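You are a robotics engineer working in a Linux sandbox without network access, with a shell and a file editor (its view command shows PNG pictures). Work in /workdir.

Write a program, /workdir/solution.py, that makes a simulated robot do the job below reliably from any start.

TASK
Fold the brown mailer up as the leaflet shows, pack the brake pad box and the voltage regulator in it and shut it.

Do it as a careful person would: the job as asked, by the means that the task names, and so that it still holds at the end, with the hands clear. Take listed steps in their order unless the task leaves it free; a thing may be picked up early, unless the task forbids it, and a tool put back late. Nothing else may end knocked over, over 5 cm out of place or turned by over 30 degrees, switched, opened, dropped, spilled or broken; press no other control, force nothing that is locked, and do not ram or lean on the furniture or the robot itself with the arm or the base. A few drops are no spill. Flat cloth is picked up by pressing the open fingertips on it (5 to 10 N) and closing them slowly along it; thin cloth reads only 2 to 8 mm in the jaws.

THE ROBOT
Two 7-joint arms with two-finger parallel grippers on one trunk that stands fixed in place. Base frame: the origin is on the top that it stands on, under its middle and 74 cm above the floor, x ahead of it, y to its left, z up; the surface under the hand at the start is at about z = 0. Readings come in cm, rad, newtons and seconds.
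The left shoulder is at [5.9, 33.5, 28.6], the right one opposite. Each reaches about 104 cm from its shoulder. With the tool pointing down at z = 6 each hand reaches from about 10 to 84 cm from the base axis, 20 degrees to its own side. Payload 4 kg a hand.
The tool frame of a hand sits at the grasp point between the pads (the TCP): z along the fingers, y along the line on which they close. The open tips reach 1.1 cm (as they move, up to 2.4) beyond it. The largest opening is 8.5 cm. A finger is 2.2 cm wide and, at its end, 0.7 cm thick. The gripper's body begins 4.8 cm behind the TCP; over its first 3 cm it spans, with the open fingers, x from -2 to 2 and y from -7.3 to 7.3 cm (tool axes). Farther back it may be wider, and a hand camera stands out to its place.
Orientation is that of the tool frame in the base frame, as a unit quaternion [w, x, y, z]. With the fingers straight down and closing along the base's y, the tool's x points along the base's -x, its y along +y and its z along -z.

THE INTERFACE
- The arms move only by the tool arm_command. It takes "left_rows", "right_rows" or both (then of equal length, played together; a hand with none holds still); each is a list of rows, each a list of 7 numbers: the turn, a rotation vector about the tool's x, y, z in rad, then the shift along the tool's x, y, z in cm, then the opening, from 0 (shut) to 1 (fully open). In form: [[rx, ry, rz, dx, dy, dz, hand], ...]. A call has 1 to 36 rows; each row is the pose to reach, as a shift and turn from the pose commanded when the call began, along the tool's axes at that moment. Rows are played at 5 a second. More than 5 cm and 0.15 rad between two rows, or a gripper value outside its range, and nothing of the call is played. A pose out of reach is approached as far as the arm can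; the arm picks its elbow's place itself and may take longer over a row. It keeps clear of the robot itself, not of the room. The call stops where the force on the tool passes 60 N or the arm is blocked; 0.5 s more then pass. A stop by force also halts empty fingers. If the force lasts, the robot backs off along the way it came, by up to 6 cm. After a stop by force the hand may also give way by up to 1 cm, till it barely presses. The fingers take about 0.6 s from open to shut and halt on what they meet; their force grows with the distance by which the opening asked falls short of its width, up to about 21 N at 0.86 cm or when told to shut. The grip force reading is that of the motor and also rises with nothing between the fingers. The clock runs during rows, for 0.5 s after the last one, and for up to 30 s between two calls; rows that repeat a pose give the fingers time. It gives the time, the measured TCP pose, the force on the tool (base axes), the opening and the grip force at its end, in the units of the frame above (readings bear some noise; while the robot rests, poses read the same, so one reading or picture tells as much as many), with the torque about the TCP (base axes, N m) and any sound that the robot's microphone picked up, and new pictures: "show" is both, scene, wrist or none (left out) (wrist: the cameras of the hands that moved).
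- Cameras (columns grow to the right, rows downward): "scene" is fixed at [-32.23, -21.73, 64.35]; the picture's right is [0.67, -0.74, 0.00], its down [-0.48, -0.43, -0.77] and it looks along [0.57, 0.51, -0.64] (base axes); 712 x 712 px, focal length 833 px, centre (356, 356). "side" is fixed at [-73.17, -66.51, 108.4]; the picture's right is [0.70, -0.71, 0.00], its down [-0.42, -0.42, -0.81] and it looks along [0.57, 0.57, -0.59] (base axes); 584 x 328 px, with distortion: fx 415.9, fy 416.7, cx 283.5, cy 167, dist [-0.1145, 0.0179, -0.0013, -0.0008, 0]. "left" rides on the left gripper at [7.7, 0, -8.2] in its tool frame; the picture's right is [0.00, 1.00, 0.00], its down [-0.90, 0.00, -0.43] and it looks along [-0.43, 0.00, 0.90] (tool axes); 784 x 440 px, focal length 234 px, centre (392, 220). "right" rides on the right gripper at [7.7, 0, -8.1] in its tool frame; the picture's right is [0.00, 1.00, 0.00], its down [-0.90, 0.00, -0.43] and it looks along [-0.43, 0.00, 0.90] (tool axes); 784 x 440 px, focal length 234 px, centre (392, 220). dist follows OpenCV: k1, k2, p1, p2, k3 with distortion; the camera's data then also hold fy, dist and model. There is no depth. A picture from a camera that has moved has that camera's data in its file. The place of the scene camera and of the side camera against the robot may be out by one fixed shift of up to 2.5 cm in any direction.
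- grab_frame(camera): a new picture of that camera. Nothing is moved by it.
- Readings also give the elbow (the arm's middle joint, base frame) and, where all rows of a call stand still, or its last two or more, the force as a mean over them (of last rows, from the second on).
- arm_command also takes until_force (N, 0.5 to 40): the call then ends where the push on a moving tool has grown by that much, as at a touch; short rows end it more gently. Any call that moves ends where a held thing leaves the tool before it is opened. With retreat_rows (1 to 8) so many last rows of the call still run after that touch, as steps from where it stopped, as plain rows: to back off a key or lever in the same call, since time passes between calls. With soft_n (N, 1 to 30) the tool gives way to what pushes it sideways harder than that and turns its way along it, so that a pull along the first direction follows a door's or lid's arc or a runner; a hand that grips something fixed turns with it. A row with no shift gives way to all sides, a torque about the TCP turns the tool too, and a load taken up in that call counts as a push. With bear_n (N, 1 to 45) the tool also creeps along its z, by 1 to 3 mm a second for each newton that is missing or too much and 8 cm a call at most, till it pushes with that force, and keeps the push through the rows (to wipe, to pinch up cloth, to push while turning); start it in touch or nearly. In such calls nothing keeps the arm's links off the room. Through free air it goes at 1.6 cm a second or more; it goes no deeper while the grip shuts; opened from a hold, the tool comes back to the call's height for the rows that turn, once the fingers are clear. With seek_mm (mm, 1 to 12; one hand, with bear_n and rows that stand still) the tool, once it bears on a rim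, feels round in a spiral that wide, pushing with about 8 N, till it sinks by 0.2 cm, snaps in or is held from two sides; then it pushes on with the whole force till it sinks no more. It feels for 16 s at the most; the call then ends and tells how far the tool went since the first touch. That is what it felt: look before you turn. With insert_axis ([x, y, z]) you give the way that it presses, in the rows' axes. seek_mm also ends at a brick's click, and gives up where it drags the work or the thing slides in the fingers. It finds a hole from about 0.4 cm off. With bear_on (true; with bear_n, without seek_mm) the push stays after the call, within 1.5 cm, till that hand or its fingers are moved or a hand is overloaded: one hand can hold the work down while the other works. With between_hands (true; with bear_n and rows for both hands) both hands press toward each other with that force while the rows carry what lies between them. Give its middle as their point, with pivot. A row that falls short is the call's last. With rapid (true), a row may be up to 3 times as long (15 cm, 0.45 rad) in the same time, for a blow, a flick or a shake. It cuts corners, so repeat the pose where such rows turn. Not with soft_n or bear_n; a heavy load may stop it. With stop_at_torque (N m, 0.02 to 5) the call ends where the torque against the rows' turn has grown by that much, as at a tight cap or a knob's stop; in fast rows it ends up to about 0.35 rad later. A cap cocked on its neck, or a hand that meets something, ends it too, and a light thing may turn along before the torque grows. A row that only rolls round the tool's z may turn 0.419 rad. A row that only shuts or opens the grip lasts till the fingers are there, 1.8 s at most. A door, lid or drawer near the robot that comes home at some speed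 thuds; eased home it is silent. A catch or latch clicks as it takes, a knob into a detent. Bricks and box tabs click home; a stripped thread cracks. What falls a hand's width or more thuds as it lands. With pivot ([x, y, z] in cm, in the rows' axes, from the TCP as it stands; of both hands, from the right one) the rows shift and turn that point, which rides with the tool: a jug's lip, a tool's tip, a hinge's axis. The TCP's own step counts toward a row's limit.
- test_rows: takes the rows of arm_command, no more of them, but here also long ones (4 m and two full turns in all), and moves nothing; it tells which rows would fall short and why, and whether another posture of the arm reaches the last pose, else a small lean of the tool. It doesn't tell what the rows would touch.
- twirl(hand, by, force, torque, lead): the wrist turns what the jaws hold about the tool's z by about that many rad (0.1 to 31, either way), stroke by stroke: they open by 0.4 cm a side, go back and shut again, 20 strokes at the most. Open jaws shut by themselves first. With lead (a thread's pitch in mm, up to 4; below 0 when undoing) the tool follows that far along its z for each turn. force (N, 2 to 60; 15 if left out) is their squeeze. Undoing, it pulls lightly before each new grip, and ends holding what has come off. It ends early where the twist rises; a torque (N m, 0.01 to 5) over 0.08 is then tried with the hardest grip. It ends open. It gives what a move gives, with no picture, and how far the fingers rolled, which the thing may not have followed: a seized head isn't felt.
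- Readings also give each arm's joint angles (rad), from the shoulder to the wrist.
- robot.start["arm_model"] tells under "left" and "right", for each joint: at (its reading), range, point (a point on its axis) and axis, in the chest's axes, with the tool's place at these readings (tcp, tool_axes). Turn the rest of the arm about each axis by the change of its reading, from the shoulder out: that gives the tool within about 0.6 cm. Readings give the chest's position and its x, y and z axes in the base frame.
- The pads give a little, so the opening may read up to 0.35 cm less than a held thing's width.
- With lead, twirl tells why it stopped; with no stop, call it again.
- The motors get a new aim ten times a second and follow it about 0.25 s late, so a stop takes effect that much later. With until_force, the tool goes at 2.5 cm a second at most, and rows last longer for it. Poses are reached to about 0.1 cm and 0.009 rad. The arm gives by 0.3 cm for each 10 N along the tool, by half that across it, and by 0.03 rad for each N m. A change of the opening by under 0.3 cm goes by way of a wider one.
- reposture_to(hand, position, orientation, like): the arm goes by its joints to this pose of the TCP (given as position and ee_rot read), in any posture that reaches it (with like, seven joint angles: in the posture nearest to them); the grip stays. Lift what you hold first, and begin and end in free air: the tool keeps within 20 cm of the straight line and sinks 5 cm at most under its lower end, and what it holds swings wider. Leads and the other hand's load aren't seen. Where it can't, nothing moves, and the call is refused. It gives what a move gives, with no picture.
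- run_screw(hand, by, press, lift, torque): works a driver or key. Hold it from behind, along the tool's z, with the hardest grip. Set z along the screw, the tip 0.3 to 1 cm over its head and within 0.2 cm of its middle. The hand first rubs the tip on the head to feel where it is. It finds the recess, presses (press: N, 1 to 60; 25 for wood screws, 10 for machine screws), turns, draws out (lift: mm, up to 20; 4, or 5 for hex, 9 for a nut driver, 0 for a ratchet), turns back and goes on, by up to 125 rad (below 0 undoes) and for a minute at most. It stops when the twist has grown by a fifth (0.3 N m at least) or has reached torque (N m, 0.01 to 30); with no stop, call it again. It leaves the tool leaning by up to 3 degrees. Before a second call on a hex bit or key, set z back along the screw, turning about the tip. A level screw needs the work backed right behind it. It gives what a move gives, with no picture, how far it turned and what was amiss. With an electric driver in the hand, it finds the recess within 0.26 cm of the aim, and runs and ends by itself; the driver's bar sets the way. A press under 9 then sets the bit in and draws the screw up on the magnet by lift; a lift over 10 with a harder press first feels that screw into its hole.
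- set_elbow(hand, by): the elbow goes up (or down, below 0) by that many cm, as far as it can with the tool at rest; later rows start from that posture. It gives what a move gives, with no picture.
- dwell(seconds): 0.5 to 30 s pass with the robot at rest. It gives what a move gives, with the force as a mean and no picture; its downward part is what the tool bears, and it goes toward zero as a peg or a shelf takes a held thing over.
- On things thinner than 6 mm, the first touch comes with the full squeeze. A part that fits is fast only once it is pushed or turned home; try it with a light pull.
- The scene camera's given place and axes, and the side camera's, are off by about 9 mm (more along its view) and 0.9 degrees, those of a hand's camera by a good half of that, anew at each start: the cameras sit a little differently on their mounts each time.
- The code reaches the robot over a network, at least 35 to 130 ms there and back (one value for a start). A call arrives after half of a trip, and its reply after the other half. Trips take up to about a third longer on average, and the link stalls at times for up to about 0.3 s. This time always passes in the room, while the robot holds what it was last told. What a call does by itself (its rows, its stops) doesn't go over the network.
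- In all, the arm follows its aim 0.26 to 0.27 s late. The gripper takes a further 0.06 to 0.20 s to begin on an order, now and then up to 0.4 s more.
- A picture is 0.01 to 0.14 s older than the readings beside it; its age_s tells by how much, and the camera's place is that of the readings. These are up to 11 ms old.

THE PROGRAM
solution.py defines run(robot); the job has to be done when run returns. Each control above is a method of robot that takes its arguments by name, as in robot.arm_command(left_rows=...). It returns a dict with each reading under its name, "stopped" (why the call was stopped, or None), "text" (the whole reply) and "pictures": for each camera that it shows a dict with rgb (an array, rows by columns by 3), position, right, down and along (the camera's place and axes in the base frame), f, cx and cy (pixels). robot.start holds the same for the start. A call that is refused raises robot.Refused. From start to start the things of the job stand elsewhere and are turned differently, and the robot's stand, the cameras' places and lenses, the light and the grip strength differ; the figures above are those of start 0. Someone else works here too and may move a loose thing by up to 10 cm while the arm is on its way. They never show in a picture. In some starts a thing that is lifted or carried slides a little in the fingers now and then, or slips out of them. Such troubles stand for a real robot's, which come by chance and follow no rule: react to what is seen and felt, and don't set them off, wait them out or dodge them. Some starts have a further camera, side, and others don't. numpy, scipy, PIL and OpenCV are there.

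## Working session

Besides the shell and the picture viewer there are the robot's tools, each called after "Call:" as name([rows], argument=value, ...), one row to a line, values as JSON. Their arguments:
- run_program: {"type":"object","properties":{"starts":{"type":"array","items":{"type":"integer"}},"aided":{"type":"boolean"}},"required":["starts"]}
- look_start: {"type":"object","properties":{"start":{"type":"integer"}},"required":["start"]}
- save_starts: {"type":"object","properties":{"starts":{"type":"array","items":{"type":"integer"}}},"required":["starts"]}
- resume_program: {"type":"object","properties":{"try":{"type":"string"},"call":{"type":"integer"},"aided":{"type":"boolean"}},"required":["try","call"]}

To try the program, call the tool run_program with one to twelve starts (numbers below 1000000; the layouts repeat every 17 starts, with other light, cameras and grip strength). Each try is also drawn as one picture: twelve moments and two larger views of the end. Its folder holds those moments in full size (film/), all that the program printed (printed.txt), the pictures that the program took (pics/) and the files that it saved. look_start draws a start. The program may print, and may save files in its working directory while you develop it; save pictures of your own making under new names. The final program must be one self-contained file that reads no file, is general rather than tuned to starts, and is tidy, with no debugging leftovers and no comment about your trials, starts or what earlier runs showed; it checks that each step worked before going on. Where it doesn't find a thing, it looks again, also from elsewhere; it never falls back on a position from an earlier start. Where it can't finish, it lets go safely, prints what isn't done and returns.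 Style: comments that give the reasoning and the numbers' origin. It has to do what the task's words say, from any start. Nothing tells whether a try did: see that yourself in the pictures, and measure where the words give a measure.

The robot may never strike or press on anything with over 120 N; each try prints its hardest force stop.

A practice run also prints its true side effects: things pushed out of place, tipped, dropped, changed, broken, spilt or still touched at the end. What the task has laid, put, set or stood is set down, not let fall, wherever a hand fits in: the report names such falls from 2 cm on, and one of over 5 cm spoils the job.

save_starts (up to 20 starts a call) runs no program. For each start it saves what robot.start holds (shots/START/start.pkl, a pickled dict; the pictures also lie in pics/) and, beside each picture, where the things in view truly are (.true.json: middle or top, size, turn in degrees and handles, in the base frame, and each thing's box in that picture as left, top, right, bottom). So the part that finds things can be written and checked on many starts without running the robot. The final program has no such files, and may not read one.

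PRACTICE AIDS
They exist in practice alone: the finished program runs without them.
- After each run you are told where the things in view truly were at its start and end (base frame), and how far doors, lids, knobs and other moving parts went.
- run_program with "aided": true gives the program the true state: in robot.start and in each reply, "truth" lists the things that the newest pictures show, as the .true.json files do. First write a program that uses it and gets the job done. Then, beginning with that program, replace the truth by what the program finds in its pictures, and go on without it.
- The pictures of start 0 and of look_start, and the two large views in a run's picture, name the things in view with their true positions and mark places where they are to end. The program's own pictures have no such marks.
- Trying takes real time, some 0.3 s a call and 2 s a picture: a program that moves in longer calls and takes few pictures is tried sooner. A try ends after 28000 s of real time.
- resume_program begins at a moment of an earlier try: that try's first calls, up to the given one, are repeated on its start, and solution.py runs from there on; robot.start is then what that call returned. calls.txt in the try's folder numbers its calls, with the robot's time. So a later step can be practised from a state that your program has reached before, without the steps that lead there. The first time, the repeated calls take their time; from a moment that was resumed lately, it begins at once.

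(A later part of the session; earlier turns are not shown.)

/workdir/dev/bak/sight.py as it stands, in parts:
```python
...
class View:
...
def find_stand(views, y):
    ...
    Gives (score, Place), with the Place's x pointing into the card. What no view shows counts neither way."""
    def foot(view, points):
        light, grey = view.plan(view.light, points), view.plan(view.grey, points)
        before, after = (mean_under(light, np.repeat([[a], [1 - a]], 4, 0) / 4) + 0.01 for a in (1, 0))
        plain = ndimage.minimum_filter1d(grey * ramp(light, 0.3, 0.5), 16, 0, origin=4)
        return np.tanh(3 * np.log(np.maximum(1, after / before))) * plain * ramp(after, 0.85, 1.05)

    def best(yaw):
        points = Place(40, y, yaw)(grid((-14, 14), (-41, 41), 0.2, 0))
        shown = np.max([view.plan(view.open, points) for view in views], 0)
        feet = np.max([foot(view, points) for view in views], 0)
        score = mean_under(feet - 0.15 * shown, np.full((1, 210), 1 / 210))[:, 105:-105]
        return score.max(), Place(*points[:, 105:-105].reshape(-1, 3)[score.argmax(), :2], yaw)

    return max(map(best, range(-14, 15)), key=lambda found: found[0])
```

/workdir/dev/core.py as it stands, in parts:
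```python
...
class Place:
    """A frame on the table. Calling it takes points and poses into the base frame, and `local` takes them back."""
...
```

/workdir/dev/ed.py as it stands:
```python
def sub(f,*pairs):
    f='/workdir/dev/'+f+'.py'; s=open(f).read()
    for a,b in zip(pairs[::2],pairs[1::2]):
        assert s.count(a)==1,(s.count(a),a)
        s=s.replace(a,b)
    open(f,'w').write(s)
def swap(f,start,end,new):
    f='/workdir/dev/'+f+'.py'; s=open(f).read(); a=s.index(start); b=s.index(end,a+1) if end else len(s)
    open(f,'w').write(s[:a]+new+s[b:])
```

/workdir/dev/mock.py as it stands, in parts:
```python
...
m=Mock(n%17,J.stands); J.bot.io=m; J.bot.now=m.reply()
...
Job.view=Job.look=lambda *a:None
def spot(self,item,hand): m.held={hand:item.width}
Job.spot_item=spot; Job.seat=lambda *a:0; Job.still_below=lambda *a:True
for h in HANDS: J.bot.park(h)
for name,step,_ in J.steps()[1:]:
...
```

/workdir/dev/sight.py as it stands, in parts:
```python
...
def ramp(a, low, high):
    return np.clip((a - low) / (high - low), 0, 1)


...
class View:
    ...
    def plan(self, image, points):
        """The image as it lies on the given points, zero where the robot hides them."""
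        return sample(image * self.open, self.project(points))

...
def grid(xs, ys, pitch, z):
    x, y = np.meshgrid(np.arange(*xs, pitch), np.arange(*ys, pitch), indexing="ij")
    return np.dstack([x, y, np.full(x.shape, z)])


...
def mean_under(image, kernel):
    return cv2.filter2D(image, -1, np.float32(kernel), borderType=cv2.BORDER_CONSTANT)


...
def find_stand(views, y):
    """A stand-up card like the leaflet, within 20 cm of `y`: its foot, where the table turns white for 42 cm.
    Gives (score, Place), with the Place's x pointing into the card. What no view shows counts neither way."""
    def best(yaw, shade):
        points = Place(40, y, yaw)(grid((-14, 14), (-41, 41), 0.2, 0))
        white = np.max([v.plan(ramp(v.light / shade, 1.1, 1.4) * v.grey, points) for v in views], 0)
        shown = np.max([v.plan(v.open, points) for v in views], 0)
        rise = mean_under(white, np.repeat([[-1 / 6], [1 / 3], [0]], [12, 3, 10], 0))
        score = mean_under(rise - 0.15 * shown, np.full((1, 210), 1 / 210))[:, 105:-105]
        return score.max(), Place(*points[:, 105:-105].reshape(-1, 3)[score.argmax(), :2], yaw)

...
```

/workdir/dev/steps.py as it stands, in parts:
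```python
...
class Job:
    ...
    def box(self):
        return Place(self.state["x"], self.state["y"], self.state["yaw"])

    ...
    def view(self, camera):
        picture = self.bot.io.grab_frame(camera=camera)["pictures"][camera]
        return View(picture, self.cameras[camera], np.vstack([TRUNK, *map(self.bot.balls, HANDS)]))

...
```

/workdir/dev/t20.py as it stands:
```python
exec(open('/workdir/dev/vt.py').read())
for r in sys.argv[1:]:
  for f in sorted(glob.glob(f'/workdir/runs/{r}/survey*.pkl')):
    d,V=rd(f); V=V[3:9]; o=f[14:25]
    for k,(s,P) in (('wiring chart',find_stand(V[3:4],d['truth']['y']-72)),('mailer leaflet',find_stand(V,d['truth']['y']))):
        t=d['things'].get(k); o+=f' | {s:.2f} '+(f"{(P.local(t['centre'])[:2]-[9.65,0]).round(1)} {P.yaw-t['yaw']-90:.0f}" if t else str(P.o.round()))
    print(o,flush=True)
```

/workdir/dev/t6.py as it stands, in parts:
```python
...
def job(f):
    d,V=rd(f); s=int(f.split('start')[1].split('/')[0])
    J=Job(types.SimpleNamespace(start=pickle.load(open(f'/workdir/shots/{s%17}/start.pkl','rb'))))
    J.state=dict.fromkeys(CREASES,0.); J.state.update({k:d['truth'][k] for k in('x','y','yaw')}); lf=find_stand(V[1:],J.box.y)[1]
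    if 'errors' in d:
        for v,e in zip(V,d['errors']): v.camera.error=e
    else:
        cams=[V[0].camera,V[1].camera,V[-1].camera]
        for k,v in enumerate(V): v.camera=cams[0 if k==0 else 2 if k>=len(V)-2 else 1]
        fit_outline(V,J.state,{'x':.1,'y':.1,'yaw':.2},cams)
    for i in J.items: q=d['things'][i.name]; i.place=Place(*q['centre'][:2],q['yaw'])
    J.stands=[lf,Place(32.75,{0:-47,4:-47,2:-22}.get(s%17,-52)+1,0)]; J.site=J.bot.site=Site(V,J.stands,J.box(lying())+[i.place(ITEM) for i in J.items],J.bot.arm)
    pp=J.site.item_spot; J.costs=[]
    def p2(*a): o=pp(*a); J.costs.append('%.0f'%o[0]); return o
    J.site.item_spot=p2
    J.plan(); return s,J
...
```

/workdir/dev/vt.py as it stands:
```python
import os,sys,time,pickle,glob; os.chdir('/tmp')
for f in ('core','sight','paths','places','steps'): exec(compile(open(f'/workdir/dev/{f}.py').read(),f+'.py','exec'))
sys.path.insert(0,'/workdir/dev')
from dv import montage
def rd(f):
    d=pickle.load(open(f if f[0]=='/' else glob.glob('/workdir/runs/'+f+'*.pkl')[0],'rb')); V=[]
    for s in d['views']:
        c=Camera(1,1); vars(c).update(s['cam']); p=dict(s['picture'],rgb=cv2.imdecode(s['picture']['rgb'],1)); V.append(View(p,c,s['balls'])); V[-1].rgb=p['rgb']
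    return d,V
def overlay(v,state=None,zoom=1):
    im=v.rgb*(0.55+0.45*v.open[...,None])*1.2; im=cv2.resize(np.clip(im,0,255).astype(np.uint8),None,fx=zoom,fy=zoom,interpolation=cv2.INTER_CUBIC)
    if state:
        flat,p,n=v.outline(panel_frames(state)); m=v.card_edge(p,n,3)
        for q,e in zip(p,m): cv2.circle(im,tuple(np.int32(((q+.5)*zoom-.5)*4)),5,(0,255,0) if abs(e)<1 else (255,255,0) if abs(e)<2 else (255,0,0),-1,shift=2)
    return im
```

```bash
cd /workdir/dev; cat > /tmp/e.py <<'E'
from ed import *
sub('sight','1 / 210))[:, 105:-105]','1 / 210))[12:, 105:-105]','points[:, 105:-105]','points[12:, 105:-105]')
E
PYTHONPATH=. python3 /tmp/e.py; python3 t20.py '062*' '060_start3*' '059*' > /tmp/o1 & python3 t20.py '061*' '060_start4*' > /tmp/o2; wait; cat /tmp/o1 /tmp/o2 | tr -s ' '
```

```text
062_start59 | 0.68 [-0.8 1.5] 0 | 0.66 [-0.1 2.8] 0
062_start64 | 0.65 [-0. 2.1] 0 | 0.70 [-0.2 -2.5] -1
062_start66 | 0.66 [-0.6 1.4] 0 | 0.67 [-0.3 2. ] 1
062_start67 | 0.68 [-0.4 2.8] 0 | 0.71 [-0.2 1.3] 0
062_start68 | 0.62 [0.4 1.2] 0 | 0.74 [ 0.4 -0. ] 0
062_start69 | 0.62 [-0.2 1.4] 0 | 0.79 [-0.3 -1.3] 0
062_start70 | 0.74 [ 0.4 -1.4] 0 | 0.68 [ 0.1 -0. ] -1
062_start76 | 0.65 [-0.6 2.1] 1 | 0.77 [-0.1 -0.4] 0
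062_start78 | 0.60 [-0.4 6.1] 0 | 0.73 [0.4 0.6] 0
062_start79 | 0.59 [-0.6 1.6] 0 | 0.73 [-0.7 -0.3] 0
062_start80 | 0.60 [0.2 1.9] 0 | 0.76 [ 0.1 -0.2] 0
062_start87 | 0.56 [ 0.2 -0.6] 0 | 0.40 [0.5 1.1] 0
060_start33 | 0.66 [-0.2 0.6] 0 | 0.68 [-0.2 -0.3] 0
060_start38 | 0.68 [0.8 0.9] 0 | 0.73 [ 0.4 -1.7] 0
059_start19 | 0.70 [-0.4 -1.4] -1 | 0.34 [ 0.5 -0.3] 0
059_start2/ | 0.74 [-0. 0.4] 0 | 0.70 [-0.1 0.2] -1
059_start33 | 0.72 [-0.2 0.6] 0 | 0.67 [-0.2 -0.3] 0
059_start34 | 0.69 [-0.1 1.6] 1 | 0.71 [ 0.2 -2. ] 0
059_start35 | 0.70 [0.8 0.8] 0 | 0.71 [ 0.7 -1.3] 0
059_start36 | 0.66 [-0. -0.2] 0 | 0.59 [ 0.2 -0.5] 1
059_start37 | 0.63 [0.4 1.1] 0 | 0.64 [ 0.2 -0.5] 0
059_start38 | 0.68 [0.8 0.9] 0 | 0.73 [ 0.4 -1.5] 0
059_start39 | 0.53 [-0.2 -0.8] 0 | 0.70 [-0.5 -0.9] 0
059_start40 | 0.55 [0.6 1.1] 0 | 0.70 [ 0. -2.] -1
059_start41 | 0.61 [-0.8 5.6] 1 | 0.77 [-0.1 -2. ] 0
059_start42 | 0.79 [-0.4 1.7] 0 | 0.44 [-0.1 -0.6] 0
061_start19 | 0.70 [-0.4 -1.4] -1 | 0.37 [ 0.5 -0.3] 0
061_start2/ | 0.73 [-0. 0.2] 0 | 0.70 [-0.1 0.6] -1
061_start36 | 0.57 [-0.1 -0. ] 1 | 0.67 [ 0.2 -0.5] 1
061_start49 | 0.69 [-0.2 2.4] 0 | 0.75 [ 0.3 -0. ] 0
061_start50 | 0.65 [0.2 2.2] 0 | 0.75 [-0.4 -0.3] 0
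061_start51 | 0.72 [0.8 0.4] 0 | 0.77 [ 0.6 -1. ] 0
061_start52 | 0.66 [-0.6 1.4] -1 | 0.51 [ 0.1 -0.7] 0
061_start53 | 0.56 [-0.4 0.4] 0 | 0.64 [0.5 0.2] -2
061_start54 | 0.75 [-0.6 1.1] 0 | 0.51 [0.3 1.1] 2
061_start55 | 0.55 [-0.2 0.1] 0 | 0.60 [-0.2 -0.5] 0
061_start59 | 0.67 [-0.8 1.9] 1 | 0.65 [-0.1 2.6] 0
061_start63 | 0.74 [-0.8 0.9] 0 | 0.73 [-0.2 0.1] 1
060_start42 | 0.78 [-0.4 1.7] 0 | 0.44 [-0.1 -0.6] 0
060_start43 | 0.51 [-0.2 -0.4] 1 | 0.75 [ 0.4 -1. ] 0
060_start44 | 0.52 [-0.4 0.5] 0 | 0.71 [-0. -0.6] 0
060_start45 | 0.55 [0.6 1.2] 0 | 0.67 [ 0.5 -1.3] 0
060_start46 | 0.75 [-0.1 1.3] -1 | 0.48 [0.5 1.3] 2
060_start47 | 0.70 [-0.2 1.7] 0 | 0.69 [ 0. -1.3] -1
060_start48 | 0.53 [-0.2 1.1] 0 | 0.71 [-0.3 -0.4] 0
```

```bash
cd /workdir/dev; cp sight.py /tmp/sight_shade.py; cat > /tmp/e.py <<'E'
from ed import *
swap('sight','    def best(yaw, shade):',None,'''    def foot(view, points):
        # Even in shade the paper is about as light as the lit table, and a third lighter than the table before it.
        light, shown = view.plan(view.light, points), view.plan(view.open, points)
        before = mean_under(light + 2 * (1 - shown), np.repeat([[1 / 12], [0]], [12, 13], 0))
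        paper = mean_under(view.plan(view.light * view.grey, points), np.repeat([[0], [1 / 3]], [2, 3], 0))
        return ramp(paper, 0.8, 1) * ramp(paper / (before + 0.01), 1.15, 1.35), shown

    def best(yaw):
        points = Place(40, y, yaw)(grid((-14, 14), (-41, 41), 0.2, 0))
        found, shown = np.max([foot(view, points) for view in views], 0)
        score = mean_under(found - 0.15 * shown, np.full((3, 210), 1 / 630))[12:, 105:-105]
        return score.max(), Place(*points[12:, 105:-105].reshape(-1, 3)[score.argmax(), :2], yaw)

    return max(map(best, range(-14, 15)), key=lambda found: found[0])
''')
E
PYTHONPATH=. python3 /tmp/e.py; python3 t20.py '062*' '060_start3*' '059*' > /tmp/o1 & python3 t20.py '061*' '060_start4*' > /tmp/o2; wait; cat /tmp/o1 /tmp/o2 | tr -s ' ' | cut -c10- | paste - -
```

```text
59 | 0.85 [-1. 1.1] 0 | 0.85 [-1.1 2.6] -2	64 | 0.84 [-0.2 2.1] 0 | 0.85 [-0.4 -1.7] -1
66 | 0.82 [-0.8 1.2] 0 | 0.85 [-1.1 -0.7] -2	67 | 0.83 [-0.6 2.4] 0 | 0.85 [-0.7 -0.5] -1
68 | 0.85 [0.2 1. ] 0 | 0.85 [-0.1 0.1] -1	69 | 0.79 [-0.6 1.4] -1 | 0.85 [-0.9 0.5] -1
70 | 0.85 [0.2 0.4] 0 | 0.85 [-0.1 0.2] -1	76 | 0.81 [-0.8 1.1] 0 | 0.85 [-0.5 -0.4] -1
78 | 0.85 [-0.6 1.1] 0 | 0.85 [0.2 0.3] -1	79 | 0.72 [-0.8 -0.2] 0 | 0.85 [-1.1 -1.9] 0
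80 | 0.82 [-0.1 1.5] -1 | 0.85 [-0.9 0.3] -3	87 | 0.84 [-0. -0.6] 0 | 0.85 [-1.7 3. ] -1
33 | 0.84 [-0.4 0.2] 0 | 0.85 [-0.7 0.1] -1	38 | 0.85 [0.6 0.7] 0 | 0.85 [-0.8 1.1] -2
19 | 0.85 [-0.6 0. ] -1 | 0.85 [-0.8 0.5] 1	2/ | 0.85 [-0.2 0.6] 0 | 0.85 [-0.5 0.4] -2
33 | 0.83 [-0.4 0.2] 0 | 0.85 [-0.5 -1.5] -1	34 | 0.84 [-0.3 1.6] 1 | 0.85 [-0.5 -0.5] -1
35 | 0.84 [0.6 0.6] 0 | 0.85 [-0.5 0.9] -1	36 | 0.85 [-0.2 -0.2] 0 | 0.85 [-0. 0.3] 1
37 | 0.84 [0.2 0.1] 0 | 0.85 [-0.7 -1. ] -3	38 | 0.85 [0.8 0.5] 0 | 0.85 [-0.2 -0.3] -2
39 | 0.72 [-0.7 1.2] -1 | 0.85 [-0.9 0.5] -1	40 | 0.85 [0.5 0.5] -1 | 0.85 [-0.8 0. ] -2
41 | 0.85 [-1. 0.8] 0 | 0.85 [-0.4 -2.6] -1	42 | 0.85 [-0.6 2.1] 0 | 0.85 [-0.5 -0.6] -2
19 | 0.85 [-0.6 0. ] -1 | 0.85 [-0.6 0.5] 1	2/ | 0.85 [-0.2 0.6] 0 | 0.85 [-0.5 0.4] -2
36 | 0.85 [-0.2 -0.4] 0 | 0.85 [-0. 0.3] 1	49 | 0.85 [-0.4 1.6] 0 | 0.85 [-0.9 0.4] -3
50 | 0.81 [-0.3 2.4] -1 | 0.85 [-1.2 -0.3] -2	51 | 0.84 [0.6 0.2] 0 | 0.85 [-0.1 -0.7] -2
52 | 0.81 [-0.8 1.6] -1 | 0.85 [-1.1 0.9] -3	53 | 0.82 [-0.6 0.2] -1 | 0.85 [0.1 0.4] -3
54 | 0.85 [-0.8 1.1] 0 | 0.85 [-0.6 0.5] -1	55 | 0.85 [-0.4 1.5] -1 | 0.85 [-1.4 -0.3] -2
59 | 0.84 [-1. 1.3] 0 | 0.85 [-1.1 2.6] -2	63 | 0.85 [-1. 0.9] 0 | 0.85 [-1. -1.] -2
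42 | 0.85 [-0.6 2.1] 0 | 0.85 [-0.5 -0. ] -2	43 | 0.85 [-0.2 -0. ] 0 | 0.85 [-0.4 0.1] -1
44 | 0.85 [-0.6 0.7] 0 | 0.85 [-0.4 0.3] -1	45 | 0.85 [0.4 1.4] 0 | 0.85 [-0.4 -0.1] -2
46 | 0.85 [-0.3 1.1] -1 | 0.85 [-0.6 1.2] -2	47 | 0.84 [-0.2 1.5] 0 | 0.85 [-0.6 -0.1] -2
48 | 0.77 [-0.6 0.7] 0 | 0.85 [-0.9 0.2] -1	
```

```bash
cd /workdir/dev; cat > /tmp/e.py <<'E'
from ed import *
sub('sight','''        found, shown = np.max([foot(view, points) for view in views], 0)
        score = mean_under(found - 0.15 * shown, np.full((3, 210), 1 / 630))[12:, 105:-105]
''','''        found, shown = np.sum([foot(view, points) for view in views], 0)
        strip = np.repeat([[0], [1 / 5]], [4, 5], 0) * np.full(210, 1 / 210)
        score = mean_under((found - 0.15 * shown) / np.maximum(1, shown), strip)[12:, 105:-105]
''')
E
PYTHONPATH=. python3 /tmp/e.py; python3 t20.py '062*' '060_start3*' '059*' > /tmp/o1 & python3 t20.py '061*' '060_start4*' > /tmp/o2; wait; cat /tmp/o1 /tmp/o2 | tr -s ' ' | cut -c10- | paste - -
```

```text
59 | 0.83 [-0.6 0.9] 0 | 0.75 [-0.5 -1. ] -1	64 | 0.82 [-0. 2.1] 0 | 0.69 [-0.4 -1.7] -1
66 | 0.79 [-0.6 1.2] 0 | 0.65 [-0.9 -0.2] 0	67 | 0.80 [-0.4 2.4] 0 | 0.65 [-0.6 -0.7] 0
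68 | 0.83 [0.4 1. ] 0 | 0.73 [ 0.4 -0.2] 0	69 | 0.77 [-0.4 1.4] -1 | 0.76 [-0.7 -0.5] -1
70 | 0.82 [0.4 0.4] 0 | 0.67 [-0.1 -0.4] -1	76 | 0.78 [-0.6 1.1] 0 | 0.72 [-0.3 -0.8] 0
78 | 0.81 [-0.4 1.1] 0 | 0.59 [-0.6 -1. ] 0	79 | 0.71 [-0.6 1.4] 0 | 0.72 [-0.9 -1.5] 0
80 | 0.79 [0.2 1.9] 0 | 0.72 [-0.3 -0.4] 0	87 | 0.80 [ 0.2 -0.6] 0 | 0.48 [-0.3 0.1] -4
33 | 0.80 [-0.2 0.2] 0 | 0.66 [-0.5 -0.3] -1	38 | 0.83 [1. 0.5] 0 | 0.69 [-0.2 -0.5] -1
19 | 0.81 [-0.4 0. ] -1 | 0.52 [-0.4 -0.1] 1	2/ | 0.83 [0.2 0.6] 0 | 0.80 [-0.3 0.2] -1
33 | 0.80 [-0.2 0.2] 0 | 0.66 [-0.4 -0.5] 0	34 | 0.81 [-0.1 1.6] 1 | 0.63 [-0.3 -1.5] -1
35 | 0.81 [0.8 0.6] 0 | 0.64 [-0.1 -0.7] 0	36 | 0.83 [-0. -0.2] 0 | 0.67 [-0.3 -1.1] 0
37 | 0.81 [0.4 0.3] 0 | 0.58 [-0.2 -0.9] -1	38 | 0.83 [1. 0.5] 0 | 0.68 [-0.2 -0.5] -1
39 | 0.70 [-0.3 1. ] -1 | 0.77 [-0.7 -0.7] -1	40 | 0.82 [0.7 0.9] -1 | 0.62 [-0.8 -0.4] -1
41 | 0.82 [-0.8 0.8] 0 | 0.73 [-0.1 -0.6] 0	42 | 0.82 [-0.4 2.1] 0 | 0.67 [-0.1 -0.6] -1
19 | 0.81 [-0.4 0. ] -1 | 0.51 [-0.4 -0.1] 1	2/ | 0.83 [0.2 0.6] 0 | 0.80 [-0.3 0.2] -1
36 | 0.83 [-0. -0.4] 0 | 0.66 [-0.3 -1.1] 0	49 | 0.82 [-0.2 1.6] 0 | 0.59 [-0.3 -0.8] 0
50 | 0.79 [0.2 2.6] 0 | 0.72 [-0.7 -1.5] -1	51 | 0.82 [ 1. -0.2] 0 | 0.54 [ 0.1 -1.3] -1
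52 | 0.79 [-0.6 1.6] -1 | 0.60 [-0.7 -1.3] 0	53 | 0.80 [-0.4 0. ] -1 | 0.57 [-0.1 0.4] -2
54 | 0.82 [-0.6 1.1] 0 | 0.72 [-0.4 0.3] 0	55 | 0.83 [-0.2 1.5] -1 | 0.63 [-0.8 -0.7] 0
59 | 0.82 [-0.6 1.1] 0 | 0.75 [-0.5 -1. ] -1	63 | 0.83 [-0.8 0.9] 0 | 0.72 [-0.7 -0.6] 0
42 | 0.82 [-0.4 2.1] 0 | 0.67 [-0.1 -0.6] -1	43 | 0.83 [-0. -0.] 0 | 0.69 [-0.2 0.1] -1
44 | 0.84 [-0.2 0.5] 0 | 0.78 [-0.2 -0.3] -1	45 | 0.82 [0.6 1.4] 0 | 0.67 [-0.3 -0.9] 0
46 | 0.82 [-0.1 1.1] -1 | 0.61 [-0.3 0.6] 0	47 | 0.81 [-0. 1.5] 0 | 0.70 [-0.4 -0.3] -1
48 | 0.76 [-0.4 0.9] 0 | 0.74 [-0.5 -0.2] 0	
```

```bash
cd /workdir/dev; cat > /tmp/e.py <<'E'
from ed import *
sub('sight','[4, 5], 0) * np.full','[8, 5], 0) * np.full')
sub('t6',"lf=find_stand(V[1:],J.box.y)[1]","lf=find_stand(V[3:9],J.box.y)[1]; ch=find_stand(V[6:7],J.box.y-72)[1]; V=V[9:]+V[3:9]","Place(32.75,{0:-47,4:-47,2:-22}.get(s%17,-52)+1,0)","ch")
sub('mock',"def spot(self,item,hand): m.held={hand:item.width}","""def spot(self,item,hand):
    m.held={hand:item.width}
    if sys.argv[2:]: item.place=Place(*map(float,sys.argv.pop().split(',')))""")
E
PYTHONPATH=. python3 /tmp/e.py; M(){ python3 mock.py "$@" | grep -v 'catch_edge\|lift_edge\|table\|front_wall\|close_lid.*\(hands\|robot\)\|IK 0\.[0-9]* [^;]*$' | cut -c1-200; }; (M 062_start80 > /tmp/m51 &  M 062_start87 35,36.6,99 > /tmp/m53; wait); cat /tmp/m51 /tmp/m53
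```

```text
(12 17 -23) {'lifting': '(11 18 0)', 'doubling': '(28 18 0)', 'front': '(28 18 0)', 'right ears': '(28 18 0)', 'left ears': '(28 18 0)', 'left wall': '(28 18 0)', 'right wall': '(28 18 0)', 'shutting'
-- set the brake pad box aside
-- set the voltage regulator aside
-- fold up the back wall
92 raise_flap:468<catch_tuck:477<back_wall:524 | hands -0.62 link/block
93 catch_tuck:480<back_wall:524 | hands -0.74 link/block
94 catch_tuck:483<back_wall:524 | hands -0.31 link/block
-- fold up the front wall
-- fold in the right front ear
200 double_over:593<ear:608 | hands 1.22 vision/camera
201 double_over:595<ear:608 | hands 1.22 vision/camera
-- fold in the right back ear
-- fold in the left front ear
-- fold in the left back ear
-- roll over the left side wall
-- roll over the right side wall
-- pack the brake pad box
-- pack the voltage regulator
-- shut the lid
466 park:355<close_lid:711<shut:735 | right IK -0.07 [ 1.3  0.1  0.7  1.7  3.1 -1.3  0.4][ 33. -10.  32.]
467 park:355<travel:393<views_from:61 | right IK -0.66 [ 1.2  0.1  0.5  1.7  3.1 -1.3  0.4][ 33. -10.  32.]
-- again (51, 42)
490 pinch:372<take_tuck:661<reopen:671 | left robot 1.85 block/base[18. 26. 13.]
491 take_tuck:666<reopen:671<shut:729 | left robot 1.85 block/base[18. 26. 13.]
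534 park:355<close_lid:711<shut:735 | right IK -0.07 [ 1.3  0.1  0.7  1.7  3.1 -1.3  0.4][ 33. -10.  32.]
535 park:355<travel:393<views_from:61 | right IK -0.66 [ 1.2  0.1  0.5  1.7  3.1 -1.3  0.4][ 33. -10.  32.]
-- again (5, 44)
602 park:355<close_lid:711<shut:735 | right IK -0.07 [ 1.3  0.1  0.7  1.7  3.1 -1.3  0.4][ 33. -10.  32.]
603 park:355<travel:393<views_from:61 | right IK -0.66 [ 1.2  0.1  0.5  1.7  3.1 -1.3  0.4][ 33. -10.  32.]
calls 620 time 1797
(16 54 5) {'lifting': '(20 36 50)', 'doubling': '(32 36 5)', 'front': '(34 30 10)', 'right ears': '(32 34 -5)', 'left ears': '(32 34 -5)', 'left wall': '(32 34 -5)', 'right wall': '(33 34 -10)', 'shut
-- set the brake pad box aside
-- set the voltage regulator aside
-- fold up the back wall
32 travel:396<approach:333<drag_to:384 | right IK -8.57 [ 1.2  1.2  0.   0.1 -0.2  1.3 -2.7][29. 50. 24.]
103 raise_flap:468<catch_tuck:477<back_wall:524 | hands 1.09 camera/link
125 back_wall:557 | right stand -1.21 camera[38. 22. 11.]
126 back_wall:559 | right stand -0.80 camera[36. 33.  7.]
127 back_wall:559 | right stand -0.29 camera[35. 33.  7.]
128 back_wall:559 | right stand 0.08 camera[34. 33.  4.]
129 back_wall:559 | right stand -0.22 camera[33. 33.  3.]
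130 back_wall:559 | right stand -0.34 camera[33. 33.  3.]
131 back_wall:560 | right stand -1.07 camera[37. 33.  8.]
132 back_wall:562 | right stand -1.21 camera[38. 22. 11.]
-- fold up the front wall
-- fold in the right front ear
218 park:355<release:360<slide_to:406 | left IK -0.11 [-1.1  0.2 -0.6  1.9  0.1  1.1  3.1][35. 54. 24.]
-- fold in the right back ear
-- fold in the left front ear
-- fold in the left back ear
-- roll over the left side wall
-- roll over the right side wall
-- pack the brake pad box
-- pack the voltage regulator
-- shut the lid
481 travel:396<approach:333<wings:680 | left IK -0.64 [-0.9  1.  -0.2  1.2  2.6 -2.  -0.8][41. 47. 25.]; left stand -0.54 body[42. 43. 12.]
482 approach:338<wings:680<shut:734 | left IK 0.09 [-0.9  1.4 -0.4  1.1  2.7 -2.  -0.8][42. 43. 12.]; left stand -0.54 body[42. 43. 12.]
483 double_over:592<wings:681<shut:734 | left IK 0.09 [-0.9  1.4 -0.4  1.1  2.7 -2.  -0.8][42. 43. 12.]; left stand -0.59 body[41. 41. 12.]
489 double_over:592<wings:687<shut:734 | right stand 0.33 forearm[33.  8. 12.]
-- again (51, 42)
539 travel:396<approach:333<wings:680 | right stand -4.99 forearm[33.  8. 12.]; right IK -1.49 [-0.3  1.7 -1.3  2.5  0.3 -1.   1.4][33.  8. 24.]
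540 approach:338<wings:680<shut:730 | right stand -5.12 forearm[33.  8. 12.]
541 double_over:592<wings:681<shut:730 | right stand -7.02 forearm[33. 11. 12.]
549 travel:396<approach:333<wings:680 | left IK -0.64 [-0.9  1.  -0.2  1.2  2.6 -2.  -0.8][41. 47. 25.]; left stand -0.54 body[42. 43. 12.]
550 approach:338<wings:680<shut:730 | left IK 0.09 [-0.9  1.4 -0.4  1.1  2.7 -2.  -0.8][42. 43. 12.]; left stand -0.54 body[42. 43. 12.]
551 double_over:592<wings:681<shut:730 | left IK 0.09 [-0.9  1.4 -0.4  1.1  2.7 -2.  -0.8][42. 43. 12.]; left stand -0.59 body[41. 41. 12.]
557 double_over:592<wings:687<shut:730 | right stand 0.32 forearm[33.  8. 12.]
-- again (5, 44)
607 travel:396<approach:333<wings:680 | right stand -4.99 forearm[33.  8. 12.]; right IK -1.49 [-0.3  1.7 -1.3  2.5  0.3 -1.   1.4][33.  8. 24.]
608 approach:338<wings:680<shut:730 | right stand -5.12 forearm[33.  8. 12.]
609 double_over:592<wings:681<shut:730 | right stand -7.02 forearm[33. 11. 12.]
617 travel:396<approach:333<wings:680 | left IK -0.64 [-0.9  1.  -0.2  1.2  2.6 -2.  -0.8][41. 47. 25.]; left stand -0.54 body[42. 43. 12.]
618 approach:338<wings:680<shut:730 | left IK 0.09 [-0.9  1.4 -0.4  1.1  2.7 -2.  -0.8][42. 43. 12.]; left stand -0.54 body[42. 43. 12.]
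619 double_over:592<wings:681<shut:730 | left IK 0.09 [-0.9  1.4 -0.4  1.1  2.7 -2.  -0.8][42. 43. 12.]; left stand -0.59 body[41. 41. 12.]
625 double_over:592<wings:687<shut:730 | right stand 0.32 forearm[33.  8. 12.]
calls 665 time 1921
```

```bash
cd /workdir/dev; grep -h SURVEY ../runs/062_start70/log.txt ../runs/062_start87/log.txt ../runs/061_start{2,19,36,53}/log.txt | sed 's/.*stands//'; grep -h 'out of reach\|ROOM\|maile ' ../runs/062_start70/log.txt | cut -c1-240; M(){ python3 mock.py "$@" | grep -v 'catch_edge\|lift_edge\|table\|front_wall\|close_lid.*\(hands\|robot\)\|IK 0\.[0-9]* [^;]*$\|^-- [^a]' | cut -c1-200; }; (M 062_start70 > /tmp/m53 & python3 t6.py 062_start70 062_start87 061_start2 061_start19 061_start36 061_start53 > /tmp/m51; wait); cat /tmp/m51 /tmp/m53
```

```text
 (43.9 43.5 -1) (33.0 -21.0 0) places (21.0 39.5 55) (33.3 35.5 0) (36.3 29.5 0) (30.3 34.5 0) (33.3 32.5 -10) (29.5 28.0 -15) (30.5 36.0 -15) 1 (30.0 31.1 278)>(49.3 10.5 0)r (29.8 72.9 155)>(40.8 70.9 155)l
 (43.8 43.5 -1) (33.2 -20.8 0) places (20.0 36.5 50) (32.3 35.5 5) (36.3 29.5 5) (30.3 35.5 0) (33.3 32.5 -10) (28.5 29.0 -15) 1 (30.4 28.9 278)>(51.3 10.5 0)r (29.6 73.1 155)>(40.6 71.1 155)l
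 (43.8 42.1 -1) (33.2 -21.8 0) places (20.0 36.5 50) (32.3 34.5 5) (35.3 31.5 5) (33.3 34.5 -10) (31.3 34.5 0) (33.3 32.5 -10) (30.5 27.0 -10) 1 (30.5 28.5 278)>(50.3 9.5 0)r (29.6 72.9 155)>(41.6 70.9 155)l
 (43.8 43.3 -1) (33.0 -20.8 0) places (21.0 39.5 55) (32.3 34.5 5) (35.3 30.5 5) (32.3 34.5 -10) (35.3 30.5 10) (33.3 31.5 -10) (29.5 28.0 -15) (30.5 36.0 -15) 1 (30.1 31.1 279)>(51.3 10.5 0)r (29.6 73.1 155)>(40.6 71.1 155)l
 (43.6 42.1 -1) (33.0 -20.8 0) places (20.0 38.5 60) (33.3 35.5 0) (36.3 29.5 0) (32.3 35.5 -10) (34.3 33.5 10) (33.3 32.5 -10) (29.5 28.0 -15) (30.5 36.0 -15) 1 (30.0 31.1 278)>(50.3 10.5 0)r (29.5 72.9 155)>(41.5 70.9 155)l
 (43.9 43.5 -1) (33.2 -21.2 0) places (20.0 36.5 50) (32.3 35.5 5) (36.3 29.5 5) (33.3 34.5 -10) (31.3 34.5 0) (33.3 32.5 -10) (30.5 27.0 -10) (30.5 29.0 -10) 1 (30.4 28.8 278)>(51.3 9.5 0)r (29.5 72.9 155)>(40.5 70.9 155)l
  455 travel:391 L [41.9 43.3 11.8] w0.00  the left wrist leant on something, up to 12 N |  maile [53.7 42.7 13.3] -93.0
19 (16 54 5) (10 53 5) 1 | (20 36 50) (32 34 5) (35 30 5) (32 34 -5) (33 32 -10) (30 27 -10) 1 (30 29 98)r(50 10 0)r (29 73 155)l(42 71 160)l 35 40 71 31
2 (16 54 5) (11 52 5) 1 | (20 36 50) (32 34 5) (34 30 10) (32 34 -5) (33 34 -10) (30 27 -10) (32 21 -10) 1 (30 29 98)r(50 8 0)r (29 73 155)l(31 4 0)r 33 40 35 31
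36 (16 54 5) (10 52 5) 1 | (20 36 55) (32 34 5) (35 30 5) (33 32 -10) (32 32 -5) (33 34 -10) (30 27 -10) 1 (30 29 98)r(50 10 0)r (29 73 155)l(39 71 155)l 34 39 93 34
53 (16 54 5) (11 52 5) 1 | (20 36 55) (32 36 5) (34 30 10) (32 34 -5) (33 32 -10) (30 27 -10) (32 27 -10) (30 29 -10) 1 (30 29 98)r(50 10 0)r (29 73 155)l(41 71 155)l 36 40 72 30
70 (16 54 5) (10 53 5) 1 | (20 36 55) (32 34 5) (34 30 10) (33 32 -10) (32 32 -5) (33 34 -10) (30 27 -10) 1 (30 29 98)r(50 8 0)r (29 73 155)l(40 71 155)l 34 40 56 32
87 (16 54 5) (11 52 5) 1 | (20 36 50) (32 36 5) (34 30 10) (32 34 -5) (33 34 -10) (30 28 -15) 1 (30 29 98)r(50 10 0)r (29 73 155)l(41 71 155)l 34 40 47 30
(16 54 5) {'lifting': '(20 36 55)', 'doubling': '(32 34 5)', 'front': '(34 30 10)', 'right ears': '(33 32 -10)', 'left ears': '(32 32 -5)', 'left wall': '(32 32 -5)', 'right wall': '(33 34 -10)', 'shu
29 travel:396<approach:333<drag_to:384 | right IK -7.69 [ 1.2  1.3  0.   0.  -0.3  1.4 -2.7][29. 50. 24.]
100 raise_flap:468<catch_tuck:477<back_wall:524 | hands 1.09 camera/link
122 back_wall:557 | right stand -0.70 camera[36. 32.  7.]
123 back_wall:559 | right stand -0.56 camera[36. 32.  7.]
124 back_wall:559 | right stand -0.05 camera[35. 32.  7.]
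125 back_wall:559 | right stand 0.33 camera[34. 32.  4.]
126 back_wall:559 | right stand 0.03 camera[33. 32.  3.]
127 back_wall:559 | right stand -0.08 camera[33. 32.  3.]
128 back_wall:560 | right stand -0.84 camera[37. 32.  8.]
129 back_wall:562 | right stand -0.40 camera[38. 23. 11.]
215 park:355<release:360<slide_to:406 | left IK -0.12 [-1.1  0.2 -0.6  1.9  0.1  1.1  3.1][35. 53. 24.]
479 take_posture:384<travel:394<approach:333 | right stand 0.20 forearm[33.  7. 32.]
483 pinch:372<take_tuck:661<shut:733 | right stand 0.38 body[40. 16. 19.]
484 take_tuck:666<shut:733 | right stand 0.45 body[41. 18. 19.]
487 travel:396<approach:333<wings:680 | left IK 0.03 [-0.9  1.  -0.2  1.3  2.6 -2.  -0.8][40. 47. 25.]; left stand 0.31 link[42. 43. 12.]
488 approach:338<wings:680<shut:734 | left stand 0.31 link[42. 43. 12.]
489 double_over:592<wings:681<shut:734 | left stand 0.18 body[41. 42. 12.]
495 double_over:592<wings:687<shut:734 | right stand 0.17 link[35.  8. 12.]
-- again (51, 42)
544 take_posture:384<travel:394<approach:333 | right stand 0.20 forearm[33.  7. 32.]
545 travel:396<approach:333<wings:680 | right stand 0.17 link[35.  8. 12.]
546 approach:338<wings:680<shut:730 | right stand 0.17 link[35.  8. 12.]
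547 double_over:592<wings:681<shut:730 | right stand 0.17 link[35.  8. 12.]
555 travel:396<approach:333<wings:680 | left IK 0.03 [-0.9  1.  -0.2  1.3  2.6 -2.  -0.8][40. 47. 25.]; left stand 0.31 link[42. 43. 12.]
556 approach:338<wings:680<shut:730 | left stand 0.31 link[42. 43. 12.]
557 double_over:592<wings:681<shut:730 | left stand 0.18 body[41. 42. 12.]
563 double_over:592<wings:687<shut:730 | right stand 0.17 link[35.  8. 12.]
-- again (5, 44)
612 take_posture:384<travel:394<approach:333 | right stand 0.20 forearm[33.  7. 32.]
613 travel:396<approach:333<wings:680 | right stand 0.17 link[35.  8. 12.]
614 approach:338<wings:680<shut:730 | right stand 0.17 link[35.  8. 12.]
615 double_over:592<wings:681<shut:730 | right stand 0.17 link[35.  8. 12.]
623 travel:396<approach:333<wings:680 | left IK 0.03 [-0.9  1.  -0.2  1.3  2.6 -2.  -0.8][40. 47. 25.]; left stand 0.31 link[42. 43. 12.]
624 approach:338<wings:680<shut:730 | left stand 0.31 link[42. 43. 12.]
625 double_over:592<wings:681<shut:730 | left stand 0.18 body[41. 42. 12.]
631 double_over:592<wings:687<shut:730 | right stand 0.17 link[35.  8. 12.]
calls 671 time 1925
```

```bash
cd /workdir/dev; ./B x3.py; awk 'length>120{print FILENAME": "FNR}' core.py sight.py paths.py places.py steps.py; python3 t17.py >/dev/null; grep -H 'maile \|leant' ../runs/062*/log.txt | sed 's/.*runs.//; s/.log.txt//' | awk '{print $1,$2,$3, substr($0,index($0,"w"))}' | cut -c1-170
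```

```text
062_start59: 388 park:350 w5.96   | box 24.8 18.8 0 maile [50.5 18.9 13.3] -80.0
062_start70: 455 travel:391 w0.00  the left wrist leant on something, up to 12 N |  maile [53.7 42.7 13.3] -93.0
062_start87: 47 set_down:1350 wn:1350 R [50.3 10.7 4.8] err[0.37 0.16 0.96] F[4 2 14] w4.79   | box 12.4 53.0 4 brake [51.  10.7  3.3] 0.0 maile [51.9 41.1 13.3] -80.0
062_start87: 49 set_down:1350 wn:1350 R [35.1 35.5 4 ] w4.79   | box 7.3 53.8 16 brake [35.  36.4  2.9] 100.0 maile [44.4 53.7 13.3] -110.0
062_start87: 68 travel:391 w8.50   |  brake [40.4 34.1  1.2] 102.0 maile [48.2 52.3 13.3] -100.0
```

Call:
run_program(starts=[76,80,87,93,97,104,71,72,73,74,75,77], aided=true)

```text
start 76: the program ran to its end; ended at 1506 s after 531 calls; force stops 0; side effects: none; picture: runs/063_start76/film.png
truly, at the start (base frame, cm): brown mailer middle [9.8, 16.9, 0.2], turned -64.0 degrees; brake pad box middle [31.9, -1.0, 0.9], turned 85.0 degrees; brown mailer inside top [10.1, 17.1, 0.3], turned -64.0 degrees; voltage regulator middle [30.6, 38.1, 0.9], turned -52.0 degrees; mailer leaflet middle [51.5, 20.9, 13.3], turned -81.0 degrees; brown mailer right lid wing middle [28.9, 15.2, 0.2], turned to 0.0 degrees (shut 90.0, open 0.0); brown mailer right back ear middle [21.8, 10.9, 0.2], turned to 0.0 degrees (shut 90.0, open 0.0); red plug middle [23.2, -11.4, 0.7], turned -90.0 degrees; brown mailer right inner wall middle [18.1, 0.0, 0.2], turned to -0.0 degrees (shut 90.0, open 0.0); brown mailer tuck flap middle [31.5, 27.7, 0.2], turned to -0.0 degrees (shut 90.0, open 0.0); brown mailer right wall top middle [16.6, 3.0, 0.2], turned to -0.0 degrees (shut 90.0, open 0.0); brown mailer right outer wall middle [15.1, 6.2, 0.2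], turned to -0.0 degrees (shut 90.0, open 0.0); brown mailer left lid wing middle [20.0, 33.2, 0.2], turned to 0.0 degrees (shut 90.0, open 0.0); red plug middle [23.2, -16.6, 0.7], turned -90.0 degrees; brown mailer lid middle [24.5, 24.2, 0.2], turned to -0.0 degrees (shut 90.0, open 0.0); blue plug middle [23.2, -19.9, 0.7], turned -90.0 degrees
truly, at the end (base frame, cm): brown mailer middle [24.9, 19.7, 0.2], turned -90.0 degrees; brake pad box middle [24.8, 23.2, 1.2], turned -180.0 degrees; brown mailer inside top [25.3, 19.7, 0.3], turned -90.0 degrees; voltage regulator middle [26.2, 16.1, 1.2], turned 1.0 degrees; red plug middle [23.2, -11.4, 0.7], turned -90.0 degrees; brown mailer left wall top middle [24.8, 28.2, 6.4], turned to 91.8 degrees (shut 90.0, open 0.0); red plug middle [23.2, -16.6, 0.7], turned -90.0 degrees; brown mailer right wall top middle [25.0, 11.2, 6.4], turned to 92.2 degrees (shut 90.0, open 0.0); blue plug middle [23.2, -19.9, 0.7], turned -90.0 degrees; brown mailer left back ear middle [27.7, 28.3, 3.1], turned to 89.5 degrees (shut 90.0, open 0.0); brown mailer left outer wall middle [24.8, 28.6, 3.3], turned to 89.6 degrees (shut 90.0, open 0.0); brown mailer right back ear middle [27.8, 11.2, 3.1], turned to 89.5 degrees (shut 90.0, open 0.0); brown mailer left inner wall middle [24.8, 27.9, 3.4], turned to 87.5 degrees (shut 90.0, open 0.0); brown mailer left lid wing middle [25.0, 26.9, 4.0], turned to 102.1 degrees (shut 90.0, open 0.0); brown mailer right outer wall middle [25.0, 10.9, 3.3], turned to 89.6 degrees (shut 90.0, open 0.0); blue plug middle [23.2, -25.1, 0.7], turned -90.0 degrees
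truly, parts that move: brown mailer right lid wing turns from 90 (shut) to 0 (open) degrees: 0 at the start, -0.2 to 172 on the way, 103.1 at the end; brown mailer right back ear turns from 90 (shut) to 0 (open) degrees: 0 at the start, -68.5 to 172 on the way, 89.5 at the end; brown mailer right inner wall turns from 90 (shut) to 0 (open) degrees: -0 at the start, -0 to 109 on the way, 87.1 at the end; brown mailer tuck flap turns from 90 (shut) to 0 (open) degrees: -0 at the start, -28.7 to 104.3 on the way, 87.9 at the end; brown mailer right wall top turns from 90 (shut) to 0 (open) degrees: -0 at the start, -0 to 94.8 on the way, 92.2 at the end; brown mailer right outer wall turns from 90 (shut) to 0 (open) degrees: -0 at the start, -0 to 90.7 on the way, 89.6 at the end; brown mailer left lid wing turns from 90 (shut) to 0 (open) degrees: 0 at the start, 0 to 172 on the way, 102.1 at the end; brown mailer lid turns from 90 (shut) to 0 (open) degrees: -0 at the start, -48.9 to 91.6 on the way, 91.6 at the end
Trying to shut the lid: the lid has sprung open
The mailer is folded, packed and shut.

start 80: the program ran to its end; ended at 1437 s after 521 calls; force stops 0; side effects: none; picture: runs/063_start80/film.png
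truly, at the start (base frame, cm): brown mailer middle [11.5, 16.7, 0.2], turned -113.0 degrees; brake pad box middle [28.8, -4.2, 0.9], turned 29.0 degrees; brown mailer inside top [11.9, 16.5, 0.3], turned -113.0 degrees; voltage regulator middle [33.8, 36.3, 0.9], turned 81.0 degrees; mailer leaflet middle [49.6, 12.8, 13.3], turned -86.0 degrees; brown mailer tuck flap middle [33.9, 7.3, 0.2], turned to -0.0 degrees (shut 90.0, open 0.0); brown mailer left lid wing middle [30.6, 19.5, 0.2], turned to 0.0 degrees (shut 90.0, open 0.0); brown mailer lid middle [26.7, 10.3, 0.2], turned to -0.0 degrees (shut 90.0, open 0.0); brown mailer right lid wing middle [22.8, 1.1, 0.2], turned to 0.0 degrees (shut 90.0, open 0.0); brown mailer back wall middle [19.2, 13.4, 0.2], turned to -0.0 degrees (shut 90.0, open 0.0); brown mailer left back ear middle [23.2, 23.4, 0.2], turned to 0.0 degrees (shut 90.0, open 0.0); red plug middle [23.2, -11.4, 0.7], turned -90.0 degrees; brown mailer right back ear middle [14.9, 3.6, 0.2], turned to 0.0 degrees (shut 90.0, open 0.0); red plug middle [23.2, -16.6, 0.7], turned -90.0 degrees; brown mailer left outer wall middle [16.2, 27.7, 0.2], turned to -0.0 degrees (shut 90.0, open 0.0); brown mailer left wall top middle [17.5, 30.9, 0.2], turned to -0.0 degrees (shut 90.0, open 0.0)
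truly, at the end (base frame, cm): brown mailer middle [24.5, 19.0, 0.2], turned -90.0 degrees; brake pad box middle [24.7, 21.9, 1.2], turned 2.0 degrees; brown mailer inside top [24.9, 19.0, 0.3], turned -90.0 degrees; voltage regulator middle [24.3, 14.8, 1.2], turned 180.0 degrees; brown mailer right lid wing middle [27.4, 11.4, 11.4], turned to 93.0 degrees (shut 90.0, open 0.0); brown mailer left lid wing middle [27.3, 26.6, 11.4], turned to 92.7 degrees (shut 90.0, open 0.0); brown mailer tuck flap middle [27.5, 19.0, 18.3], turned to 47.7 degrees (shut 90.0, open 0.0); red plug middle [23.2, -11.4, 0.7], turned -90.0 degrees; red plug middle [23.2, -16.6, 0.7], turned -90.0 degrees; brown mailer right wall top middle [24.5, 10.5, 6.4], turned to 92.4 degrees (shut 90.0, open 0.0); brown mailer left wall top middle [24.5, 27.5, 6.4], turned to 93.0 degrees (shut 90.0, open 0.0); blue plug middle [23.2, -19.9, 0.7], turned -90.0 degrees; brown mailer lid middle [29.7, 19.0, 11.4], turned to 1.4 degrees (shut 90.0, open 0.0); brown mailer right back ear middle [27.4, 10.5, 3.2], turned to 89.5 degrees (shut 90.0, open 0.0); brown mailer right outer wall middle [24.5, 10.1, 3.3], turned to 89.6 degrees (shut 90.0, open 0.0); brown mailer left back ear middle [27.4, 27.5, 3.2], turned to 89.4 degrees (shut 90.0, open 0.0)
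truly, parts that move: brown mailer tuck flap turns from 90 (shut) to 0 (open) degrees: -0 at the start, -28.3 to 107.8 on the way, 47.7 at the end; brown mailer left lid wing turns from 90 (shut) to 0 (open) degrees: 0 at the start, 0 to 172 on the way, 92.7 at the end; brown mailer lid turns from 90 (shut) to 0 (open) degrees: -0 at the start, -48.7 to 31.2 on the way, 1.4 at the end; brown mailer right lid wing turns from 90 (shut) to 0 (open) degrees: 0 at the start, 0 to 172 on the way, 93 at the end; brown mailer back wall turns from 90 (shut) to 0 (open) degrees: -0 at the start, -0.1 to 159.4 on the way, 89.4 at the end; brown mailer left back ear turns from 90 (shut) to 0 (open) degrees: 0 at the start, -62.6 to 172 on the way, 89.4 at the end; brown mailer right back ear turns from 90 (shut) to 0 (open) degrees: 0 at the start, -62.6 to 172 on the way, 89.5 at the end; brown mailer left outer wall turns from 90 (shut) to 0 (open) degrees: -0 at the start, -0 to 90.7 on the way, 89.6 at the end
Trying to fold up the back wall: stopped in row 14 (left hand): the held thing left the tool; the commanded pose is now the measured one
Trying to shut the lid: the left arm does not reach its pose
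Trying to shut the lid: injected
Trying to shut the lid: the right arm does not reach its pose
Not done: shut the lid

start 87: the program ran to its end; ended at 1151 s after 412 calls; force stops 0; side effects: none; picture: runs/063_start87/film.png
truly, at the start (base frame, cm): brown mailer middle [16.2, 53.8, 0.2], turned -85.0 degrees; brake pad box middle [30.5, 28.6, 0.9], turned 98.0 degrees; brown mailer inside top [16.6, 53.8, 0.3], turned -85.0 degrees; voltage regulator middle [29.0, 73.3, 0.9], turned 155.0 degrees; brown mailer left inner wall middle [14.6, 72.6, 0.2], turned to -0.0 degrees (shut 90.0, open 0.0); brown mailer left wall top middle [14.9, 69.2, 0.2], turned to -0.0 degrees (shut 90.0, open 0.0); blue plug middle [23.2, 4.9, 0.7], turned -90.0 degrees; brown mailer left front ear middle [7.2, 63.8, 0.2], turned to -0.0 degrees (shut 90.0, open 0.0); blue plug middle [23.2, 10.1, 0.7], turned -90.0 degrees; brown mailer left outer wall middle [15.2, 65.7, 0.2], turned to -0.0 degrees (shut 90.0, open 0.0); red plug middle [23.2, 13.4, 0.7], turned -90.0 degrees; wiring chart middle [42.4, -22.0, 13.3], turned -90.0 degrees; red plug middle [23.2, 18.6, 0.7], turned -90.0 degrees; brown mailer left back ear middle [23.4, 65.2, 0.2], turned to 0.0 degrees (shut 90.0, open 0.0); brown mailer front wall middle [8.0, 53.1, 0.2], turned to 0.0 degrees (shut 90.0, open 0.0); blue lead middle [11.5, 7.5, 0.3]
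truly, at the end (base frame, cm): brown mailer middle [32.7, 35.3, 0.2], turned -95.0 degrees; brake pad box middle [50.7, 9.4, 0.9], turned -180.0 degrees; brown mailer inside top [33.1, 35.3, 0.3], turned -95.0 degrees; voltage regulator middle [30.8, 3.5, 0.9], turned -175.0 degrees; brown mailer right lid wing middle [39.3, 24.6, 11.1], turned to -0.4 degrees (shut 90.0, open 0.0); brown mailer left lid wing middle [41.1, 44.6, 11.1], turned to -0.3 degrees (shut 90.0, open 0.0); brown mailer tuck flap middle [42.9, 34.4, 18.4], turned to 3.8 degrees (shut 90.0, open 0.0); brown mailer left wall top middle [33.9, 48.0, 5.4], turned to 49.1 degrees (shut 90.0, open 0.0); brown mailer left inner wall middle [33.6, 44.9, 6.5], turned to 66.0 degrees (shut 90.0, open 0.0); blue plug middle [23.2, 10.1, 0.7], turned -90.0 degrees; brown mailer right inner wall middle [30.9, 16.5, 0.2], turned to -0.1 degrees (shut 90.0, open 0.0); blue plug middle [23.2, 4.9, 0.7], turned -90.0 degrees; red plug middle [23.2, 13.4, 0.7], turned -90.0 degrees; brown mailer right wall top middle [31.2, 19.9, 0.2], turned to 0.6 degrees (shut 90.0, open 0.0); brown mailer right back ear middle [35.1, 27.0, 3.3], turned to 101.6 degrees (shut 90.0, open 0.0); brown mailer lid middle [40.2, 34.6, 11.1], turned to -16.6 degrees (shut 90.0, open 0.0)
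truly, parts that move: brown mailer left inner wall turns from 90 (shut) to 0 (open) degrees: -0 at the start, -0 to 110.7 on the way, 66 at the end; brown mailer left wall top turns from 90 (shut) to 0 (open) degrees: -0 at the start, -0 to 95.5 on the way, 49.1 at the end; brown mailer left front ear turns from 90 (shut) to 0 (open) degrees: -0 at the start, -77 to 172 on the way, 89.5 at the end; brown mailer left outer wall turns from 90 (shut) to 0 (open) degrees: -0 at the start, -0 to 90.7 on the way, 51.4 at the end; brown mailer left back ear turns from 90 (shut) to 0 (open) degrees: 0 at the start, -50 to 172 on the way, 89.6 at the end; brown mailer front wall turns from 90 (shut) to 0 (open) degrees: 0 at the start, 0 to 161 on the way, 87.9 at the end; brown mailer right lid wing turns from 90 (shut) to 0 (open) degrees: 0 at the start, -0.7 to 0.2 on the way, -0.4 at the end; brown mailer lid turns from 90 (shut) to 0 (open) degrees: -0 at the start, -37.4 to 8.4 on the way, -16.6 at the end
Trying to roll over the left side wall: the left side wall's tab did not click home
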